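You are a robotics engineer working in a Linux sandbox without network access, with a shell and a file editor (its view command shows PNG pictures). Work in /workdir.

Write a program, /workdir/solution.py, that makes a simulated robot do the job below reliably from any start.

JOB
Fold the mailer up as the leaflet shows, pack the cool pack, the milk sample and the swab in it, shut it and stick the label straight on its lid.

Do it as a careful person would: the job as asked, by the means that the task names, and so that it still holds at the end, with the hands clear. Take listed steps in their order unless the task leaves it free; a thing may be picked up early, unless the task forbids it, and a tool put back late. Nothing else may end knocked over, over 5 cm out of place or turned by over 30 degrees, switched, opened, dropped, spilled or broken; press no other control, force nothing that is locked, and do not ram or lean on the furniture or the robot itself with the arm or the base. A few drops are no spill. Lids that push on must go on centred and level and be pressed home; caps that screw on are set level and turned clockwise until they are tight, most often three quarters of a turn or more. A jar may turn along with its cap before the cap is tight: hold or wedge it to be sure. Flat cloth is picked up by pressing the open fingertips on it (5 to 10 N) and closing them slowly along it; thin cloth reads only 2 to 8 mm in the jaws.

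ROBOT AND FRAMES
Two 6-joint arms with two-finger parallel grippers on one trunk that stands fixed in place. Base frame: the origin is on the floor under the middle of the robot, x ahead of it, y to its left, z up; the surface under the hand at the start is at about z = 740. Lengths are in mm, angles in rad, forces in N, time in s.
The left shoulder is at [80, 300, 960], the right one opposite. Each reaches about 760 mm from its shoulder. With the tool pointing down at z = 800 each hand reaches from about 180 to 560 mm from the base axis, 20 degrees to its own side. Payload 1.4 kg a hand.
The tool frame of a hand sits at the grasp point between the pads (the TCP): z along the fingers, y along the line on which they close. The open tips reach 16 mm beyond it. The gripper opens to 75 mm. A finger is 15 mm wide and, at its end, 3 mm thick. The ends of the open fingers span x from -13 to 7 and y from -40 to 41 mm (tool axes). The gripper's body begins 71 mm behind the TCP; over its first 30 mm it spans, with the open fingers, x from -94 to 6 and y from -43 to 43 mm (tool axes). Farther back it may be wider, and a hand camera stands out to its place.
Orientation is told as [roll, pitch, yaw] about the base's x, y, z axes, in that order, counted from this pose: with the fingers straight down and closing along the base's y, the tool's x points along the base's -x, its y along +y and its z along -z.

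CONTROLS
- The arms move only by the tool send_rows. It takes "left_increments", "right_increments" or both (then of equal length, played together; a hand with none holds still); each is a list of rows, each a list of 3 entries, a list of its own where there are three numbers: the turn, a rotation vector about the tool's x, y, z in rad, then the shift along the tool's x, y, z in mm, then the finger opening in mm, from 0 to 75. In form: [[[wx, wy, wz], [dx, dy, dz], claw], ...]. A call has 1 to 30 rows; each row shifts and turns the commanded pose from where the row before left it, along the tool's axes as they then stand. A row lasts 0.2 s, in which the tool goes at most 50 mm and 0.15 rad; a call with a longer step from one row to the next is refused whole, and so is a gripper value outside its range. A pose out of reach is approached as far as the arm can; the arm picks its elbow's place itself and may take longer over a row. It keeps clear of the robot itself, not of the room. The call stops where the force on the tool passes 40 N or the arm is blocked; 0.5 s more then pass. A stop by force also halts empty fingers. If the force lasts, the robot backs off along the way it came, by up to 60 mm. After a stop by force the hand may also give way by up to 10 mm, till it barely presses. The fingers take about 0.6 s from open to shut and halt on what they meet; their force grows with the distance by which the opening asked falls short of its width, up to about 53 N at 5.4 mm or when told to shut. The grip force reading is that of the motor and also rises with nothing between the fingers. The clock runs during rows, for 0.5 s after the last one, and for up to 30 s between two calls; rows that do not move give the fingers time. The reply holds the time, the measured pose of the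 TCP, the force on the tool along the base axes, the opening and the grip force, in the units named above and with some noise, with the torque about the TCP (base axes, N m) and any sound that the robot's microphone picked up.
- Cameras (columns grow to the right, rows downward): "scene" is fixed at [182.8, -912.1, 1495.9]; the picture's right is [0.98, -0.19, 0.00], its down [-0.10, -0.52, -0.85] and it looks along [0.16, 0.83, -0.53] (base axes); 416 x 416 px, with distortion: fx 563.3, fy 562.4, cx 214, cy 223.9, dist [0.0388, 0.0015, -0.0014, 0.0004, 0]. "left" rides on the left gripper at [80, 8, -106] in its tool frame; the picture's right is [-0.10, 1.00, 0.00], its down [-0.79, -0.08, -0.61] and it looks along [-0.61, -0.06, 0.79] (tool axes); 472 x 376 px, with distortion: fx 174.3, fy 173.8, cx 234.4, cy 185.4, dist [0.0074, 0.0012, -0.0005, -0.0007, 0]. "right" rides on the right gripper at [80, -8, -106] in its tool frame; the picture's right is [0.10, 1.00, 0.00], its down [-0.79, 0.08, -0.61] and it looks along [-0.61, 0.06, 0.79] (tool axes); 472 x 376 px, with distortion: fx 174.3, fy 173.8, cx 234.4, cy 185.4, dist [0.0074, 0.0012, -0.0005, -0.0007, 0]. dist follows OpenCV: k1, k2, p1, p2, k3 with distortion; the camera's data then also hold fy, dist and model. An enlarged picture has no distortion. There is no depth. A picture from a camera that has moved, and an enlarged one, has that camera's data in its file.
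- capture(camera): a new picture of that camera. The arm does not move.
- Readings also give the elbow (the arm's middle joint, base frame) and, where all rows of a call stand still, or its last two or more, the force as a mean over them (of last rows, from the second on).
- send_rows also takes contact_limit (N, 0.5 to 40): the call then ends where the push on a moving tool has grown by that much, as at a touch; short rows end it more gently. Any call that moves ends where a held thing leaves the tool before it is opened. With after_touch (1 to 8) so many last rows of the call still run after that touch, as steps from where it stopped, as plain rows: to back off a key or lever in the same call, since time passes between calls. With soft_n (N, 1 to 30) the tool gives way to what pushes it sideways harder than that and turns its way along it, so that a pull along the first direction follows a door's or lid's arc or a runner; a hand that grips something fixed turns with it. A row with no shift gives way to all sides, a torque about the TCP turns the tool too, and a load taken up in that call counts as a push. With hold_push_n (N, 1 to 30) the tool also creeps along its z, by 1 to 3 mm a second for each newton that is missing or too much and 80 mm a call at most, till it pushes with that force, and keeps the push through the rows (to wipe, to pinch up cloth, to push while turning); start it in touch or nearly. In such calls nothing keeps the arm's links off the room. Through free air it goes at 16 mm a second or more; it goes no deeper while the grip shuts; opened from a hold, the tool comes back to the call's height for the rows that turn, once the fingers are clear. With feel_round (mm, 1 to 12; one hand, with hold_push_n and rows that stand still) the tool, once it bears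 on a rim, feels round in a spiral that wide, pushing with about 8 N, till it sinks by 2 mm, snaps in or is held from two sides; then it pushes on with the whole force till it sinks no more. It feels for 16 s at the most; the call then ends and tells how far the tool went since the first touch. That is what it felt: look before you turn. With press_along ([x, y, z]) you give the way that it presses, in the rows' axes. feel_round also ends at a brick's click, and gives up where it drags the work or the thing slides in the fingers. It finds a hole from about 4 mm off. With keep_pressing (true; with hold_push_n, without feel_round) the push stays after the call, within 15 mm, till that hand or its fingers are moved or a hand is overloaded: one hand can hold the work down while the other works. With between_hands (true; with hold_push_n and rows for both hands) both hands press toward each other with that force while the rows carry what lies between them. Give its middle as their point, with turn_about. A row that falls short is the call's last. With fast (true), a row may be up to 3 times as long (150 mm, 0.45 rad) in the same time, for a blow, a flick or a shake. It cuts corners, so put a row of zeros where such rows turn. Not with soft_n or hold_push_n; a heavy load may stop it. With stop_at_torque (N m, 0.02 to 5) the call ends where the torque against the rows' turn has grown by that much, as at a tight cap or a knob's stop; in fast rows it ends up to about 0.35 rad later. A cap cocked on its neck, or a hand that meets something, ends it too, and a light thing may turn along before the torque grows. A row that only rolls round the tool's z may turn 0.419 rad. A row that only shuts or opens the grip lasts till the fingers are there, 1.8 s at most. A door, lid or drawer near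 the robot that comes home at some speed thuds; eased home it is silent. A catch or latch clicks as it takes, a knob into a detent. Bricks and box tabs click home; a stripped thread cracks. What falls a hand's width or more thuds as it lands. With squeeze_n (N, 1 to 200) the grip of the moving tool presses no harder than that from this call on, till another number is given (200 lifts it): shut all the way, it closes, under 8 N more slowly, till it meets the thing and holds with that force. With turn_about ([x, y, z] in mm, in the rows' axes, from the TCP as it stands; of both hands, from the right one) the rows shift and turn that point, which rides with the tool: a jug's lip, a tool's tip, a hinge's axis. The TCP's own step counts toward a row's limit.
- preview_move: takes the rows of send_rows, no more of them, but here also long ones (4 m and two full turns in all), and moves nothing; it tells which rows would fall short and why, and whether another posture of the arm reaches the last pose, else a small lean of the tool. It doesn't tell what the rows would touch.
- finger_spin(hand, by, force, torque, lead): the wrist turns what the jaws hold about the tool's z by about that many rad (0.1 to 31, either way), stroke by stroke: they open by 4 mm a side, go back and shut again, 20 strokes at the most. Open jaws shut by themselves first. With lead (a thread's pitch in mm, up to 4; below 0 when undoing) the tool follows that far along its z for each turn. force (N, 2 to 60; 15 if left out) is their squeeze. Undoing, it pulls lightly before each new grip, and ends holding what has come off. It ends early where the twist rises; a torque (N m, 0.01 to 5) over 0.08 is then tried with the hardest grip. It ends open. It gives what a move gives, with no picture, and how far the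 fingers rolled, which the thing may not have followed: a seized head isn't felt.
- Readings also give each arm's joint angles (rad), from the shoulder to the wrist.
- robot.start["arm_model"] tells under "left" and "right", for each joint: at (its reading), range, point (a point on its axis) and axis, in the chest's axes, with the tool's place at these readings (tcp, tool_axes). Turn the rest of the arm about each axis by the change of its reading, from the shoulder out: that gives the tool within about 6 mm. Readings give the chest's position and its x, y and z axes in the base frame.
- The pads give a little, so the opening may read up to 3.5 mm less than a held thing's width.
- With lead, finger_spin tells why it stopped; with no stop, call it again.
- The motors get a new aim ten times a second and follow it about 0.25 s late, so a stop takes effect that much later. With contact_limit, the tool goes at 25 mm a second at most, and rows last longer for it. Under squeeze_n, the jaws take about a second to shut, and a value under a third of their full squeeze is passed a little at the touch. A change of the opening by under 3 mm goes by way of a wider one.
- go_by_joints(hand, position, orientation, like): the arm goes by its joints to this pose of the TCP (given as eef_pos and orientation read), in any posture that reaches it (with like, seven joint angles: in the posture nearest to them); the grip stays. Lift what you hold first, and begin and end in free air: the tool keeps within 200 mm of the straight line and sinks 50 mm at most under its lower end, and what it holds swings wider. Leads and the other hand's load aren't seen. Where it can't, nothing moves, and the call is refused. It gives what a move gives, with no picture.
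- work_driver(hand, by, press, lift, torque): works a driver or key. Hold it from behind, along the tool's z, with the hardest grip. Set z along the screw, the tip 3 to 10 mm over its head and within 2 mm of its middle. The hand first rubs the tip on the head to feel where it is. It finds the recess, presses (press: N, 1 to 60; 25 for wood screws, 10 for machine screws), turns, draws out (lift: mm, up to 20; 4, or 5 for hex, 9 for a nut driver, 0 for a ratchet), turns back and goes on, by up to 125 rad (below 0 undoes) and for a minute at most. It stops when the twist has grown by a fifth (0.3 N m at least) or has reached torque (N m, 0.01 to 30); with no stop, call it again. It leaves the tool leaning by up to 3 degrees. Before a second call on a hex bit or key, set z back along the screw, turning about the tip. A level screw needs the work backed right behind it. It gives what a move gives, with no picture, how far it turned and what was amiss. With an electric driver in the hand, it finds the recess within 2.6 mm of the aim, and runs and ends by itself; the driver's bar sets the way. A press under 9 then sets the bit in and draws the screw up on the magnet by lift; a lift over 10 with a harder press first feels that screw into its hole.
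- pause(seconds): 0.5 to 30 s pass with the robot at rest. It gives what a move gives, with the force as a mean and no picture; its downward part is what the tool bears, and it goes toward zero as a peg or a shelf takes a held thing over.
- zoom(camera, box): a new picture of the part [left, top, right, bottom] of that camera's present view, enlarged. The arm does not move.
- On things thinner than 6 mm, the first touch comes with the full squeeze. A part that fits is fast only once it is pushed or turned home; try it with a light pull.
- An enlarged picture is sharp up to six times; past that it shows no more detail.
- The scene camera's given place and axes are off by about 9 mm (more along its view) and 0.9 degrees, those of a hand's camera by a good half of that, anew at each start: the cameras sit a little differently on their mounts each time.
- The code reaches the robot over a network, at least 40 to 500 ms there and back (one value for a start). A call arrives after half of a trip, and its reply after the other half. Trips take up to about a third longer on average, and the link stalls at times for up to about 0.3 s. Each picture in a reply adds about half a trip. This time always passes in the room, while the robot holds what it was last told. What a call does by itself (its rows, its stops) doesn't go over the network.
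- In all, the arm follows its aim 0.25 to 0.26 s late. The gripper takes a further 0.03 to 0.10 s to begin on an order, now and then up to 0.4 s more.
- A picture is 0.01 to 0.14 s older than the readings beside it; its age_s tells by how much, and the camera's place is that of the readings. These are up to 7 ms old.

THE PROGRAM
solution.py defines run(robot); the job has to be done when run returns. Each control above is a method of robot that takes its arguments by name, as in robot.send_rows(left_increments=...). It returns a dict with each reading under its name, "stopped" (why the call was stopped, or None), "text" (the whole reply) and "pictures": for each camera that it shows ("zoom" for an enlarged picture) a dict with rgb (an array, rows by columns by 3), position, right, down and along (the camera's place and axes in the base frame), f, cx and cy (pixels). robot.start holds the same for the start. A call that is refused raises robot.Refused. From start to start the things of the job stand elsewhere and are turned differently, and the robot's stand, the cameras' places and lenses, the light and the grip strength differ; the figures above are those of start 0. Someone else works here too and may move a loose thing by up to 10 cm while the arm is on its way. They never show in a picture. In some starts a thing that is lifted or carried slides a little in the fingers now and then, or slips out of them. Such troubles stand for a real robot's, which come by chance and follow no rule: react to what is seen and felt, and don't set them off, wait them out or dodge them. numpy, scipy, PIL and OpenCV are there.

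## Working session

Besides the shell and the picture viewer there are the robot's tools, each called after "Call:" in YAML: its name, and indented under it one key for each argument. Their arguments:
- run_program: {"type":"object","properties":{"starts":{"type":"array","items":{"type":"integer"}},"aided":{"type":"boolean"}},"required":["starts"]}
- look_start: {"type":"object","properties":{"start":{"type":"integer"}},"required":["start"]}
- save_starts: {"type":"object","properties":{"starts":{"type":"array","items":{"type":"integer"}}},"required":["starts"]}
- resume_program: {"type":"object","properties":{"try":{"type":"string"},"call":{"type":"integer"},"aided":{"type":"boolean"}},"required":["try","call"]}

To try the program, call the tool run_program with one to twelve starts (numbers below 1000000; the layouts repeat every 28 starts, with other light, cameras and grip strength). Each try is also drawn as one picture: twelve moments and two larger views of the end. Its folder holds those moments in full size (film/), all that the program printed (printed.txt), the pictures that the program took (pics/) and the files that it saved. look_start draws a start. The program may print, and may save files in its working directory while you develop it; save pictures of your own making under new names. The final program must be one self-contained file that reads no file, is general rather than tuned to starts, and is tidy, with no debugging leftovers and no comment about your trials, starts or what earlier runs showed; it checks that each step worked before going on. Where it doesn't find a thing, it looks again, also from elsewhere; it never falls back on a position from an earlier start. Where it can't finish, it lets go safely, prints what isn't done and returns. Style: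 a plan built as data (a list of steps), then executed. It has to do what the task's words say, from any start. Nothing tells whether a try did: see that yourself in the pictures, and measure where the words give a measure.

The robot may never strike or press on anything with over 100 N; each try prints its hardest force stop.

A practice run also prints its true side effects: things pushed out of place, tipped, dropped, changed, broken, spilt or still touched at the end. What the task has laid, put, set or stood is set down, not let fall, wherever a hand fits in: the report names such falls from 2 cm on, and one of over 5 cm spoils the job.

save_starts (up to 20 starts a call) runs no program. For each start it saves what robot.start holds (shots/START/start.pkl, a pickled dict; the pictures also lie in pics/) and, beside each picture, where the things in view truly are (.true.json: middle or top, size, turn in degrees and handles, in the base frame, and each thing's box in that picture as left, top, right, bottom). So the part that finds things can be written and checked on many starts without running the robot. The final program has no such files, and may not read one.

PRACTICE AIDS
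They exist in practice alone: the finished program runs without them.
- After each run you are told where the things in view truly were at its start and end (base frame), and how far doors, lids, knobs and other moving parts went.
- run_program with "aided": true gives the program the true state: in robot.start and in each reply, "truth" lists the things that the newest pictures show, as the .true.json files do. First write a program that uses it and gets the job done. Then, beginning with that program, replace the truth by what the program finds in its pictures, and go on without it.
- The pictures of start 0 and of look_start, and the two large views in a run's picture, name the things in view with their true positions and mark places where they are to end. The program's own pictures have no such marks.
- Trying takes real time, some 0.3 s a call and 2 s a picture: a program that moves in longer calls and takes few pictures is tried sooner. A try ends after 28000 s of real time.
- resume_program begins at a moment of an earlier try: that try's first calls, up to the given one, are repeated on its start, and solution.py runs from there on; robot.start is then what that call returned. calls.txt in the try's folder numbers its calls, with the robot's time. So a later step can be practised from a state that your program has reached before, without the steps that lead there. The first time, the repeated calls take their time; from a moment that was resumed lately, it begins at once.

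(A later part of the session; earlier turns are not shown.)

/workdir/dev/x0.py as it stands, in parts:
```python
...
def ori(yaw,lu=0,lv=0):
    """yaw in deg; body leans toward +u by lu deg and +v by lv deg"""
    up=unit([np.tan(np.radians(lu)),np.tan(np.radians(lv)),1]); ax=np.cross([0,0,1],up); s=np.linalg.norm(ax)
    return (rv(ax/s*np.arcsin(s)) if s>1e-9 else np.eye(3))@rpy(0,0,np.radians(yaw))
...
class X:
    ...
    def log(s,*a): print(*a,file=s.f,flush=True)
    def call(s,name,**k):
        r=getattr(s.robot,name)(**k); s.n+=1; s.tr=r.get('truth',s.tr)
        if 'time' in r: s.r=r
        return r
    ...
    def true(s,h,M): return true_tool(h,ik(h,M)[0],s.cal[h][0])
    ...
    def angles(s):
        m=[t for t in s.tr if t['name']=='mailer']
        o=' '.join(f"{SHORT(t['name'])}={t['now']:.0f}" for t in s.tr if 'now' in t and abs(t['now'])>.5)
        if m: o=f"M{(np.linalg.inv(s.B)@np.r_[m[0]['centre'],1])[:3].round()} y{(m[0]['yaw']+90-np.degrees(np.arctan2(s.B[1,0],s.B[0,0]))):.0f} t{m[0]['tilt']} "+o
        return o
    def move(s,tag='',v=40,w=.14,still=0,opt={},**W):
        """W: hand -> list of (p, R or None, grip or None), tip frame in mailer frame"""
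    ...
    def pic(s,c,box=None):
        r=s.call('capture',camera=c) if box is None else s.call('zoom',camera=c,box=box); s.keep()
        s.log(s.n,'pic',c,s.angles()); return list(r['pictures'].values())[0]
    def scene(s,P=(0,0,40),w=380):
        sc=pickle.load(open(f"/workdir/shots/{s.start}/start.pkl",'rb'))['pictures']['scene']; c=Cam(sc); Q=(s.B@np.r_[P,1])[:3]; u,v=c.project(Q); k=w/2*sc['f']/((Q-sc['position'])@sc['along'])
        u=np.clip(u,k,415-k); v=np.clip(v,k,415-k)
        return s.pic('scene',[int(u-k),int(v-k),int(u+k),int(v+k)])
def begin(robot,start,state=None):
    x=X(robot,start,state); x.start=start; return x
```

View /workdir/tmp/m1.png

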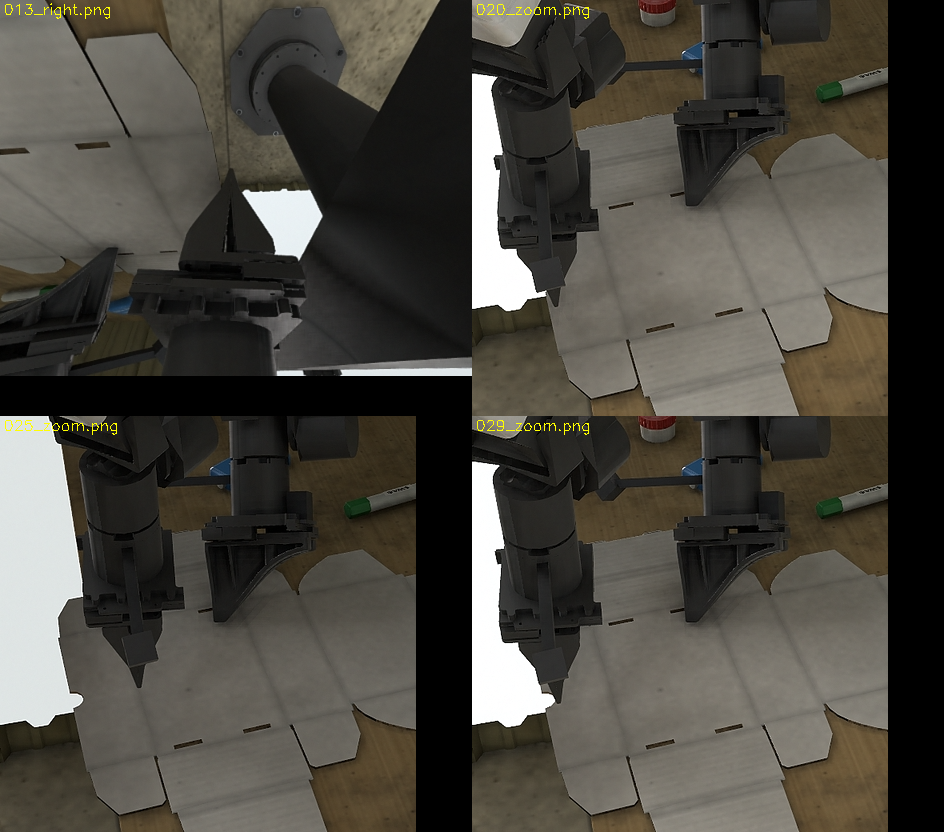

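```bash
cd /workdir; ls; ls dev tmp runs | head -80; cat dev/base0.py; cat dev/x0.py
```

```text
dev
pics
runs
shots
solution.py
start0
tmp
dev:
__pycache__
base0.py
cal0.py
calib.pkl
vis0.py
x0.py

runs:
002_start1
004_start5
005_start15
006_start14
006_start15
007_start10
007_start12
007_start19
007_start22
008_start10
008_start12
008_start19
008_start22
009_start10
010_start10
011_start22

tmp:
a.py
b.py
blank.png
c.py
cal.pkl
d.py
e.py
m1.png
m2.png
mont.py
v.py
import numpy as np, cv2, time
from scipy.spatial.transform import Rotation as Rot
R0=np.diag([-1.,1,-1])
def rv(v): return Rot.from_rotvec(np.asarray(v,float)).as_matrix()
def logR(R): return Rot.from_matrix(R).as_rotvec()
def rpy(r,p,y): return Rot.from_euler('xyz',[r,p,y]).as_matrix()@R0
def T(R,p):
    M=np.eye(4); M[:3,:3]=R; M[:3,3]=p; return M
def pose(r,h): return T(rpy(*r[h+'_orientation']),r[h+'_eef_pos'])
def rows(A,B,g,v=25.,w=0.12,n=None):
    d=B[:3,3]-A[:3,3]; a=logR(A[:3,:3].T@B[:3,:3])
    n=n or max(1,int(np.ceil(max(np.linalg.norm(d)/v,np.linalg.norm(a)/w))))
    out=[];R=A[:3,:3]
    for i in range(n):
        out.append([list(map(float,a/n)),list(map(float,R.T@d/n)),float(g)]); R=R@rv(a/n)
    return out
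def err(A,B):
    return np.round(B[:3,3]-A[:3,3],1), np.round(np.degrees(logR(B[:3,:3]@A[:3,:3].T)),2)

def fk(model,q):
    M=T(np.array(model['tool_axes']).T,np.array(model['tcp'])+[0,0,960.])
    for i in range(6,-1,-1):
        a=np.array(model['axis'][i]); 
        if not a.any(): continue
        R=rv(a/np.linalg.norm(a)*(q[i]-model['at'][i])); p=np.array(model['point'][i])+[0,0,960.]
        M=T(R,p-R@p)@M
    return M

SIDE={'left':1.,'right':-1.}
FORE=np.hypot(245,60); FA=np.arctan2(60,245)
QLO=np.array([-2.583,-1.536,0.035,-1.536,0.035,-2.059]); QHI=np.array([3.019,2.059,3.054,1.536,3.107,2.059])
def ik(h,M):
    """six joint angles (as read), and the least margin to a limit"""
    s=SIDE[h]; x,z=M[:3,0],M[:3,2]
    W=M[:3,3]-166.3*z-44*x
    az=np.arctan2(W[1]-300*s,W[0]-60); er=np.array([np.cos(az),np.sin(az),0]); et=np.array([-er[1],er[0],0])
    side=np.arcsin(np.clip(z@et,-1,1)); pitch=np.arctan2(z@er,z[2])%(2*np.pi)
    d=np.array([np.sin(pitch),np.cos(pitch)])
    P=np.array([np.hypot(W[0]-60,W[1]-300*s)-20,W[2]-960])-74*d
    L=np.linalg.norm(P); c=(L*L-264**2-FORE**2)/(2*264*FORE)
    if abs(c)>1: return None,-(abs(c)-1)-0.2
    e=np.arccos(c); q2=np.arctan2(P[0],P[1])-np.arctan2(FORE*np.sin(e),264+FORE*np.cos(e))
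    q4=e+FA; q5=pitch-q2-q4
    x0=np.cos(pitch)*er-np.sin(pitch)*np.array([0,0,1.]); y0=np.cross(z,x0)
    roll=np.arctan2(x@y0,x@x0)
    q=np.array([-s*az,q2,q4,q5,np.pi/2+s*side,-s*roll])
    return q,min((q-QLO).min(),(QHI-q).min(),e-0.05)

def Rx(a): c,s=np.cos(a),np.sin(a); return np.array([[1,0,0],[0,c,-s],[0,s,c]])
def Ry(a): c,s=np.cos(a),np.sin(a); return np.array([[c,0,s],[0,1,0],[-s,0,c]])
def Rz(a): c,s=np.cos(a),np.sin(a); return np.array([[c,-s,0],[s,c,0],[0,0,1]])
def chain(h,q):
    s=SIDE[h]; R1=Rz(-s*q[0]); p1=np.array([60,300*s,960.]); p2=p1+R1[:,0]*20
    R2=R1@Ry(q[1]); p3=p2+R2[:,2]*264
    R3=R2@Ry(q[2]); p4=p3+R3@[-60,0,245]
    R4=R3@Ry(q[3]); p5=p4+R4[:,2]*74
    R5=R4@Rx(-s*(q[4]-np.pi/2)); R6=R5@Rz(-s*q[5])
    M=T(R6,p5+R6@[44,0,166.3])
    return M,np.array([p1,p2,p3,p4,p5,p5]),np.array([-s*R1[:,2],R1[:,1],R1[:,1],R1[:,1],-s*R4[:,0],-s*R6[:,2]])
from cal0 import *
import pickle,os
np.set_printoptions(precision=1,suppress=True,linewidth=200)
def unit(v): v=np.array(v,float); return v/np.linalg.norm(v)
def ori(yaw,lu=0,lv=0):
    """yaw in deg; body leans toward +u by lu deg and +v by lv deg"""
    up=unit([np.tan(np.radians(lu)),np.tan(np.radians(lv)),1]); ax=np.cross([0,0,1],up); s=np.linalg.norm(ax)
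    return (rv(ax/s*np.arcsin(s)) if s>1e-9 else np.eye(3))@rpy(0,0,np.radians(yaw))
SHORT=lambda n:''.join(w[0] for w in n.split()[1:]) if n!='mailer lid' else 'lid'
class X:
    def __init__(s,robot,start,state=None):
        s.robot=robot; s.r=robot.start; s.f=open('log.txt','w'); s.n=0; s.hist={}
        C=pickle.load(open('/workdir/dev/calib.pkl','rb')); s.cal={h:C[start,h] for h in SIDE}
        if state:
            d=pickle.load(open(state[0]+'/hist.pkl','rb')); s.cmd,s.g,s.B=d[state[1]]; s.n=state[1]
        else:
            s.cmd={h:pose(s.r,h) for h in SIDE}; s.g={h:75 for h in SIDE}; s.B=truth_pose(s.r['truth'])
        s.tr=robot.start['truth']
    def log(s,*a): print(*a,file=s.f,flush=True)
    def call(s,name,**k):
        r=getattr(s.robot,name)(**k); s.n+=1; s.tr=r.get('truth',s.tr)
        if 'time' in r: s.r=r
        return r
    def keep(s):
        s.hist[s.n]=({h:m.copy() for h,m in s.cmd.items()},dict(s.g),s.B.copy()); pickle.dump(s.hist,open('hist.pkl','wb'))
    def true(s,h,M): return true_tool(h,ik(h,M)[0],s.cal[h][0])
    def toread(s,h,M):
        A=M.copy()
        for i in range(3):
            q,m=ik(h,A)
            if q is None or m<0: raise Exception(f'unreachable {h} {M[:3,3]} {q} {m}')
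            A=M@np.linalg.inv(s.true(h,A))@A
        return A
    def tip(s,h,cmd=False): return np.linalg.inv(s.B)@s.true(h,s.cmd[h] if cmd else pose(s.r,h))@T(np.eye(3),[0,0,16])
    def angles(s):
        m=[t for t in s.tr if t['name']=='mailer']
        o=' '.join(f"{SHORT(t['name'])}={t['now']:.0f}" for t in s.tr if 'now' in t and abs(t['now'])>.5)
        if m: o=f"M{(np.linalg.inv(s.B)@np.r_[m[0]['centre'],1])[:3].round()} y{(m[0]['yaw']+90-np.degrees(np.arctan2(s.B[1,0],s.B[0,0]))):.0f} t{m[0]['tilt']} "+o
        return o
    def move(s,tag='',v=40,w=.14,still=0,opt={},**W):
        """W: hand -> list of (p, R or None, grip or None), tip frame in mailer frame"""
        R={h:[] for h in W}; N=max(len(x) for x in W.values()); cur={h:s.tip(h,True) for h in W}
        for i in range(N):
            seg={}; n=1
            for h,L in W.items():
                p,O,g=(tuple(L[min(i,len(L)-1)])+(None,None))[:3]
                A=cur[h]; Bq=T(A[:3,:3] if O is None else O,A[:3,3] if p is None else p); a=logR(A[:3,:3].T@Bq[:3,:3]); seg[h]=(A,Bq,a,s.g[h],s.g[h] if g is None else g)
                n=max(n,int(np.ceil(max(np.linalg.norm(Bq[:3,3]-A[:3,3])/v,np.linalg.norm(a)/w)-1e-6)))
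            for h,(A,Bq,a,g0,g1) in seg.items():
                for k in range(1,n+1):
                    t=k/n; M=s.toread(h,s.B@T(A[:3,:3]@rv(a*t),A[:3,3]*(1-t)+Bq[:3,3]*t)@T(np.eye(3),[0,0,-16]))
                    R[h]+=rows(s.cmd[h],M,g0+(g1-g0)*t,n=1); s.cmd[h]=M
                cur[h]=Bq; s.g[h]=g1
        for h in R: R[h]+=[[[0,0,0],[0,0,0],s.g[h]]]*still
        n=len(R[h])
        for i in range(0,n,30):
            r=s.call('send_rows',**{h+'_increments':R[h][i:i+30] for h in R},**opt)
            extra=[l for l in r['text'].split('\n') if not l.startswith(('left_','right_','time','chest','left joints','right joints'))]
            if extra: s.log('   !!',extra)
            if 'out of reach' in r['text']: raise Exception('short '+tag)
            if r['stopped']:
                for h in R: s.cmd[h]=pose(r,h)
                break
        s.keep()
        s.log(s.n,tag,*[f"{h[0]}{s.tip(h)[:3,3]} e{(s.tip(h)-s.tip(h,True))[:3,3]} F{np.round(s.B[:3,:3].T@r[h+'_ft_force'])} g{r[h+'_gripper_width']}" for h in W],'|',s.angles())
        return r
    def pic(s,c,box=None):
        r=s.call('capture',camera=c) if box is None else s.call('zoom',camera=c,box=box); s.keep()
        s.log(s.n,'pic',c,s.angles()); return list(r['pictures'].values())[0]
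    def scene(s,P=(0,0,40),w=380):
        sc=pickle.load(open(f"/workdir/shots/{s.start}/start.pkl",'rb'))['pictures']['scene']; c=Cam(sc); Q=(s.B@np.r_[P,1])[:3]; u,v=c.project(Q); k=w/2*sc['f']/((Q-sc['position'])@sc['along'])
        u=np.clip(u,k,415-k); v=np.clip(v,k,415-k)
        return s.pic('scene',[int(u-k),int(v-k),int(u+k),int(v+k)])
def begin(robot,start,state=None):
    x=X(robot,start,state); x.start=start; return x
```

```bash
cd /workdir; cat dev/vis0.py; cat dev/cal0.py; cat solution.py; cat tmp/v.py; cat tmp/mont.py
```

```text
from base0 import *
from scipy.ndimage import map_coordinates, gaussian_filter
class Cam:
    def __init__(s,p):
        R=np.array([p['right'],p['down'],p['along']]).T; u,_,vt=np.linalg.svd(R)
        s.M=T(u@vt,p['position']); s.f=np.array([p['f'],p.get('fy',p['f'])]); s.c=np.array([p['cx'],p['cy']]); s.d=p.get('dist',np.zeros(5)); s.rgb=p['rgb']
    def project(s,P,M=None):
        M=s.M if M is None else M
        Q=(P-M[:3,3])@M[:3,:3]; z=np.maximum(Q[...,2],1.); x=Q[...,0]/z; y=Q[...,1]/z; r=np.minimum(x*x+y*y,4)
        k1,k2,p1,p2,k3=s.d; k=1+r*(k1+r*(k2+r*k3))
        return np.stack([x*k+2*p1*x*y+p2*(r+2*x*x),y*k+p1*(r+2*y*y)+2*p2*x*y],-1)*s.f+s.c
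HALF=[(-109,0),(-110.5,5.5),(-114.5,9.5),(-120,11),(-120,88.5),(-118,88.5),(-116,119),(-101.5,143.5),(-66,143.5),(-62,139.5),(-61,139.5),(-61,152.5),(-57,152.5),(-54,219.5),(54,219.5),(57,152.5),(61,152.5),(61,139.5),(62,139.5),(66,143.5),(101.5,143.5),(116,119),(118,88.5),(122,88.5),(122,81),(124.5,81),(126.5,90),(131,99),(141,110),(156,122),(175,132.5),(213.5,132.5),(231,81),(238.5,81),(238.5,76),(273,76),(281,74.5),(288,70),(292.5,63),(294,55),(294,0)]
OUT=np.array(HALF+[(u,-v) for u,v in HALF[-2:0:-1]],float)
def samples(poly,step=6,minlen=7):
    P=[];D=[]
    for a,b in zip(poly,np.roll(poly,-1,0)):
        L=np.linalg.norm(b-a)
        if L<minlen: continue
        n=max(1,int(L/step))
        for t in (np.arange(n)+.5)/n: P.append(a+t*(b-a)); D.append((b-a)/L)
    return np.array(P),np.array(D)
def delta(x): return T(rv(x[:3]),x[3:6])
def truth_pose(things):
    loc={'mailer':(0,0),'mailer front wall':(-59,0),'mailer back wall':(59,0),'mailer lid':(120,0),'mailer tuck flap':(235,0)}
    for n,s in(('left',1),('right',-1)):
        loc.update({f'mailer {n} outer wall':(0,90.6*s),f'mailer {n} wall top':(0,151.3*s),f'mailer {n} inner wall':(0,158.8*s),f'mailer {n} front ear':(-89.7,87.6*s),f'mailer {n} back ear':(89.7,87.6*s)})
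    A=np.array([loc[t['name']] for t in things if t['name'] in loc]); B=np.array([t.get('pivot',t.get('centre'))[:2] for t in things if t['name'] in loc])
    a=A-A.mean(0); b=B-B.mean(0); th=np.arctan2((a[:,0]*b[:,1]-a[:,1]*b[:,0]).sum(),(a*b).sum())
    R=rv([0,0,th]); return T(R,np.r_[B.mean(0)-R[:2,:2]@A.mean(0),740])
def fit_cam(cam,B,M0=None,dbg=None,prior=(0.1,20)):
    p,d=samples(OUT); P=np.c_[p,np.full(len(p),2.8)]@B[:3,:3].T+B[:3,3]; N=np.c_[-d[:,1],d[:,0],0*d[:,0]]@B[:3,:3].T; D=np.c_[d,0*d[:,0]]@B[:3,:3].T
    rgb=cam.rgb.astype('f4'); F=np.log(rgb[...,2]+15); H,W=F.shape; sc=cam.f[0]/174
    M=cam.M.copy() if M0 is None else M0.copy()
    wood=gaussian_filter((rgb[...,0]-rgb[...,2])/(rgb[...,0]+rgb[...,2]+10),1)
    def at(F,q): return map_coordinates(F,[q[...,1],q[...,0]],order=1,mode='nearest')
    def ins(q): return (q[...,0]>2)&(q[...,0]<W-3)&(q[...,1]>2)&(q[...,1]<H-3)
    if M0 is None:
        G=gaussian_filter(F,1.5*sc); best=(-1,)
        for rz in np.arange(-.08,.081,.02):
            M1=M@delta([0,0,rz,0,0,0]); q=cam.project(P,M1); n=cam.project(P+N,M1)-q; t=cam.project(P+D,M1)-q
            nn=np.c_[-t[:,1],t[:,0]]; nn*=np.sign((nn*n).sum(1))[:,None]/np.linalg.norm(nn,axis=1)[:,None]
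            for rx in np.arange(-.12,.121,.015):
              for ry in np.arange(-.12,.121,.015):
                M2=M@delta([rx,ry,rz,0,0,0]); q=cam.project(P[::2],M2); a=q+nn[::2]*3*sc
                s=(np.clip(at(G,q-nn[::2]*3*sc)-at(G,a),-.3,.6)*ins(q)*(at(wood,a)>.15)).sum()
                if s>best[0]: best=(s,M2)
        M=best[1]
    for rng in [8,6,4,3,2,2]:
        G=gaussian_filter(F,max(.6,rng*sc/5))
        q=cam.project(P,M); n=cam.project(P+N,M)-q; t=cam.project(P+D,M)-q
        nn=np.c_[-t[:,1],t[:,0]]; nn*=np.sign((nn*n).sum(1))[:,None]/np.linalg.norm(nn,axis=1)[:,None]
        s=np.arange(-rng*sc,rng*sc+.01,.25); Q=q[:,None]+s[None,:,None]*nn[:,None]
        g=at(G,Q-.75*nn[:,None])-at(G,Q+.75*nn[:,None]); k=g.argmax(1); i=np.arange(len(k)); e=Q[i,k]
        ok=ins(e)&(k>0)&(k<len(s)-1)&(at(F,e-3*nn)-at(F,e+3*nn)>.25)&(at(wood,e+4*nn)-at(wood,e-4*nn)>.08)&(((P-M[:3,3])@M[:3,2])>20)
        if ok.sum()<15: return None
        for it in range(3):
            f=lambda M:((cam.project(P[ok],M)-e[ok])*nn[ok]).sum(1)
            r=f(M); J=np.array([(f(M@delta(np.eye(6)[j]*1e-3))-r)/1e-3 for j in range(6)]).T
            w=1/(1+(r/(rng*sc/4))**2); A=J.T@(J*w[:,None])+np.diag([1/prior[0]**2]*3+[1/prior[1]**2]*3)
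            M=M@delta(-np.linalg.solve(A,J.T@(w*r)))
    if dbg is not None:
        im=cv2.resize(cam.rgb[:,:,::-1],None,fx=2,fy=2,interpolation=cv2.INTER_CUBIC)
        for a,o in zip(cam.project(P,M),ok):
            if abs(a).max()<2000: cv2.circle(im,tuple(np.round(a*2+.5).astype(int)),1,(0,255,0) if o else (0,0,255),-1)
        dbg.append(im)
    return M,ok.sum(),np.sqrt(np.median(r**2))*1.48,A,(ok,r)
def tips(cam):
    """tool pose of camera as given"""
from vis0 import *
from scipy.optimize import least_squares
def grav(h,q):
    M,P,A=chain(h,q)
    ms=[(1,(P[1]+P[2])/2,1.2),(2,(P[2]+P[3])/2,.9),(3,(P[3]+P[4])/2,.45),(4,P[4]+M[:3,2]*20,.4),(5,P[4]+M[:3,2]*90,.6)]
    return np.array([sum(((c-P[j])[0]*A[j][1]-(c-P[j])[1]*A[j][0])*9.81e-3*m for k,c,m in ms if k>=j) for j in range(6)])
def true_tool(h,q,x,g=None):
    g=grav(h,q) if g is None else g
    S=T(np.eye(3),[300,0,800])
    return S@delta(x[18:24])@np.linalg.inv(S)@chain(h,q+x[:6]+x[12:18]*g)[0]
def find_tips(p):
    g=p['rgb'].astype('f4').mean(2); g=gaussian_filter(g,.7); H,W=g.shape; out=[]
    card=np.median(g[:60])
    m=(g<card*.68).astype('u1'); m=cv2.morphologyEx(m,cv2.MORPH_OPEN,np.ones((5,5),'u1'))
    n,lab,st,_=cv2.connectedComponentsWithStats(m)
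    for lo,hi in((0,W//2),(W//2,W)):
        l=lab[:,lo:hi]; k=np.bincount(l[l>0]).argmax(); ys,xs=np.nonzero(l==k); y0=ys.min(); x0=xs[ys<y0+5].mean()+lo
        out.append((x0,y0-.5))
    return np.array(out)
SIG=np.r_[[.05]*6,[.007]*3,[4,4,8],[.001,.002,.003,.008,.005,.001],[.005]*3,[8]*3]
MEAN=np.zeros(24); MEAN[13]=.001; MEAN[15]=.011
TIP=np.array([4.6,39.75,15.5])
def calibrate(h,L,X,zp,w,tip=TIP,tw=.7):
    G=[grav(h,l[0]) for l in L]; zc=Cam(zp); uv=find_tips(zp)
    P=np.array([tip*[1,-1,1],tip])+np.array([[0,-1,0],[0,1,0]])*(w-75)/2
    def res(y):
        x=MEAN+y*SIG; o=[]; Xc=X@delta(x[6:12])
        for l,g in zip(L,G):
            E=np.linalg.inv(l[2])@true_tool(h,l[0],x,g)@Xc
            o.append(np.r_[logR(E[:3,:3])/.003,E[:3,3]/.9])
        return np.r_[np.ravel(o),y,((zc.project(P,Xc)-uv)/tw).ravel()]
    f=least_squares(res,np.zeros(24),loss='soft_l1')
    x=MEAN+f.x*SIG
    return x,X@delta(x[6:12]),f,zc,uv
import sys; sys.path.insert(0,'/workdir/dev')
from x0 import *
def run(robot):
    x=begin(robot,22)
    OL=ori(-30,10,35); OR=ori(45,0,-20)
    x.move('pre',left=[([35,60,60],OL,0)],right=[([-130,-50,60],OR,0)])
    x.move('hold',v=8,left=[([35,60,10],),([35,60,0],)])
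    x.move('hold',v=8,left=[([35,60,-4],)])
    x.move('hold',v=8,left=[([35,60,-8],)])
    x.move('down',v=8,right=[([-132,-50,4],ori(80,0,-5))])
    for z in [2,0,-2,-4,-1]: x.move('down',v=8,right=[([-132,-50,z],)])
    x.pic('right')
    x.move('in',v=2,right=[([-120,-50,-1],)])
    x.move('in',v=2,right=[([-118,-50,0],)])
    x.move('up',v=2,right=[([-118,-50,4],)])
    x.move('up',v=2,right=[([-117,-50,10],)])
    x.move('up',v=2,right=[([-113,-50,20],)])
    x.scene()
    for a in [45,70,90]:
        x.move('arc',v=5,right=[([-59-50*np.cos(np.radians(a))-4*np.sin(np.radians(a)),-50,50*np.sin(np.radians(a))-2],)])
    x.scene()
    x.move('back',v=8,right=[([-110,-50,45],)])
    x.call('pause',seconds=3); x.log(x.angles())
    x.scene()
import sys,glob,os; sys.path.insert(0,'/workdir/tmp')
from mont import *
d=sorted(glob.glob('/workdir/runs/*'))[-1] if len(sys.argv)<2 or sys.argv[1]=='-' else glob.glob('/workdir/runs/'+sys.argv[1])[0]
print(d)
if os.path.exists(d+'/log.txt'): print(open(d+'/log.txt').read())
f=[x for x in sorted(glob.glob(d+'/pics/*.png')) if not os.path.basename(x).startswith('000')]
if len(sys.argv)>2: f=eval('f['+sys.argv[2]+']')
if f: mont(f[-12:],4 if len(f)>6 else 3 if len(f)>4 else 2,1,'/workdir/tmp/m1.png',[os.path.basename(x) for x in f[-12:]])
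import sys,cv2,numpy as np
def mont(files,cols,scale=1,out='tmp/m.png',labels=None):
    ims=[cv2.imread(f) if isinstance(f,str) else f for f in files]
    h=max(i.shape[0] for i in ims); w=max(i.shape[1] for i in ims)
    rows=(len(ims)+cols-1)//cols
    M=np.zeros((rows*h,cols*w,3),np.uint8)
    for k,i in enumerate(ims):
        i=i.copy()
        if labels: cv2.putText(i,str(labels[k]),(3,14),0,0.5,(0,255,255),1)
        M[k//cols*h:k//cols*h+i.shape[0],k%cols*w:k%cols*w+i.shape[1]]=i
    if scale!=1: M=cv2.resize(M,None,fx=scale,fy=scale,interpolation=cv2.INTER_CUBIC if scale>1 else cv2.INTER_AREA)
    cv2.imwrite(out,M)
```

View /workdir/start0/pics/000_scene.png

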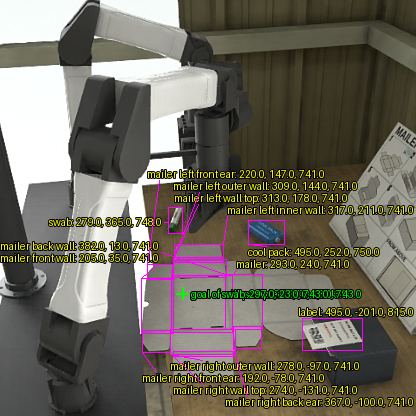

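```bash
cd /workdir; python tmp/v.py; ls runs/011_start22 runs/011_start22/film; python -c "
import pickle
s=pickle.load(open('shots/22/start.pkl','rb'));print(s.keys())
import json,glob
for f in glob.glob('shots/22/pics/*true.json')[:1]:
  for t in json.load(open(f)): print(t)
"
```

```text
/workdir/runs/011_start22
1 pre l[34.9 61.6 59. ] e[-0.1  1.6 -1. ] F[-5.  2.  1.] g0.0 r[-130.7  -47.5   60.3] e[-0.7  2.5  0.3] F[-4. -2.  1.] g0.0 | M[-0. -0.  1.] y-0 t0 
2 hold l[34.4 59.9  3.5] e[-0.6 -0.1  3.5] F[-3.  2.  5.] g0.0 | M[-0. -0.  1.] y-0 t0 
3 hold l[34.  59.4  2.8] e[-1.  -0.6  6.8] F[-2.  4. 10.] g0.0 | M[-0. -0.  1.] y-0 t0 
4 hold l[33.2 57.9  2. ] e[-1.8 -2.1 10. ] F[ 1.  4. 11.] g0.0 | M[-0. -2.  1.] y-0 t0 
5 down r[-132.1  -49.5    3.5] e[-0.1  0.5 -0.5] F[-1. -4.  2.] g0.0 | M[-0. -2.  1.] y-0 t0 
6 down r[-131.9  -49.2    1.8] e[ 0.1  0.8 -0.2] F[ 0. -1.  3.] g0.0 | M[-0. -2.  1.] y-0 t0 
7 down r[-132.3  -49.1    0.2] e[-0.3  0.9  0.2] F[0. 1. 1.] g0.0 | M[-0. -2.  1.] y-0 t0 
8 down r[-132.6  -48.7   -1.5] e[-0.6  1.3  0.5] F[ 1. -1.  1.] g0.0 | M[-0. -2.  1.] y-0 t0 
9 down r[-132.9  -48.8   -3.8] e[-0.9  1.2  0.2] F[-0. -1.  3.] g0.0 | M[-0. -2.  1.] y-0 t0 
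10 down r[-132.6  -49.6   -1. ] e[-0.6  0.4 -0. ] F[ 0.  1. -3.] g0.0 | M[-0. -2.  1.] y-0 t0 
11 pic right M[-0. -2.  1.] y-0 t0 
12 in r[-124.1  -51.7   -0.7] e[-4.1 -1.7  0.3] F[-4. -2.  1.] g0.0 | M[-0. -2.  1.] y-0 t0 
13 in r[-123.1  -52.     0.1] e[-5.1 -2.   0.1] F[-2. -0. -1.] g0.0 | M[-0. -3.  1.] y-0 t0 
14 up r[-120.4  -50.     3.5] e[-2.4 -0.  -0.5] F[ 0.  0. -2.] g0.0 | M[-0. -3.  1.] y-0 t0 
15 up r[-118.2  -48.8    9.9] e[-1.2  1.2 -0.1] F[ 1.  0. -2.] g0.0 | M[-0. -3.  1.] y-0 t0 
16 up r[-113.5  -48.8   19.5] e[-0.5  1.2 -0.5] F[-0.  0. -2.] g0.0 | M[-0. -3.  1.] y-0 t0 
17 pic scene M[-0. -3.  1.] y-0 t0 
18 arc r[-98.1 -49.   32.2] e[-0.9  1.  -1.2] F[-1. -2. -1.] g0.0 | M[-0. -3.  1.] y-0 t0 
19 arc r[-79.2 -50.1  44.5] e[ 0.7 -0.1 -0.5] F[-2. -1.  1.] g0.0 | M[-0. -3.  1.] y-0 t0 
20 arc r[-62.9 -49.6  48.2] e[0.1 0.4 0.2] F[-2. -1.  1.] g0.0 | M[-0. -3.  1.] y-0 t0 
21 pic scene M[-0. -3.  1.] y-0 t0 
22 back r[-109.5  -50.    44. ] e[ 0.5  0.  -1. ] F[ 2.  2. -1.] g0.0 | M[-0. -3.  1.] y-0 t0 
M[-0. -3.  1.] y-0 t0 
24 pic scene M[-0. -3.  1.] y-0 t0 

runs/011_start22:
calls.txt
film
film.png
hist.pkl
log.txt
pics
printed.txt
solution.py

runs/011_start22/film:
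00_0s.png
01_5s.png
02_5s.png
03_10s.png
04_10s.png
05_16s.png
06_16s.png
07_23s.png
08_23s.png
09_28s.png
10_28s.png
11_32s.png
dict_keys(['stopped', 'text', 'time', 'left_eef_pos', 'left_orientation', 'left_ft_force', 'left_moment', 'left_gripper_width', 'left_grasp_force', 'left_joint angles', 'left_elbow', 'right_eef_pos', 'right_orientation', 'right_ft_force', 'right_moment', 'right_gripper_width', 'right_grasp_force', 'right_joint angles', 'right_elbow', 'chest position', 'chest axes', 'pictures', 'arm_model'])
time_s
things
```

```bash
cd /workdir; cat >> dev/x0.py <<'EOF'
def which(robot):
    c=np.array([t for t in robot.start['truth'] if t['name']=='mailer'][0]['centre'][:2])
    K={10:(320,-18),12:(355,21),19:(331,-69),22:(349,-43)}
    return min(K,key=lambda k:np.linalg.norm(c-K[k]))
def sind(a): return np.sin(np.radians(a))
def cosd(a): return np.cos(np.radians(a))
EOF
cat > solution.py <<'EOF'
import sys; sys.path.insert(0,'/workdir/dev')
from x0 import *
def A(x):
    OL=ori(-30,10,35); OR=ori(80,0,-5)
    x.move('pre',left=[([35,60,60],OL,0)],right=[([-135,-50,60],OR,0)])
    x.move('hold',v=8,left=[([35,60,10],),([35,60,0],),([35,61,-6],)])
    x.move('down',v=10,right=[([-135,-50,-8],)])
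    x.move('in',v=4,right=[([-112,-50,-8],)])
    x.move('up',v=4,right=[([-112,-50,0],)])
    def P(a,r=50): return ([-59-r*cosd(a)-6*sind(a),-50,r*sind(a)-4*cosd(a)],)
    x.move('up',v=4,right=[P(10)])
    for top in [30,60,90,110,130]:
        x.move(f'arc{top}',v=8,right=[P(a) for a in range(max(10,top-60),top+1,10)],still=2)
        x.move('back',v=8,right=[P(a) for a in range(top,max(0,top-70)-1,-10)],still=2)
        x.call('pause',seconds=3); x.log(x.angles())
    x.scene()
def Bx(x,lean,push,g):
    OR=ori(30,0,-35)
    x.move('pre',right=[([0,-40,60],OR,0)],left=[([0,260,80],ori(0,0,lean),g)])
    x.move('hold',v=8,right=[([0,-40,10],),([0,-40,0],),([0,-41,-10],)])
    O=ori(0,0,lean); off=-O[:,1]*g/2
    for zz,push in push:
        x.move('down',v=8,left=[(off+[0,230,20],O),(off+[0,230,zz],O)])
        x.move('in',v=3,left=[(off+[0,219.5-push,zz],O)])
        x.move('up',v=2,left=[(off+[0,219.5-push,3],O)])
        x.move('up',v=2,left=[(off+[0,219.5-push,8],O)])
        x.move('up',v=2,left=[(off+[0,219.5-push,20],O)])
        x.pic('left')
        x.move('out',v=8,left=[(off+[0,240,20],O)])
def run(robot):
    s=which(robot); x=begin(robot,s)
    if s==22: A(x)
    if s==10: Bx(x,15,[(-2,4),(-2,8),(-2,12)],50)
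    if s==12: Bx(x,35,[(-2,4),(-2,8),(-2,12)],50)
EOF
```

```text
(no output)
```

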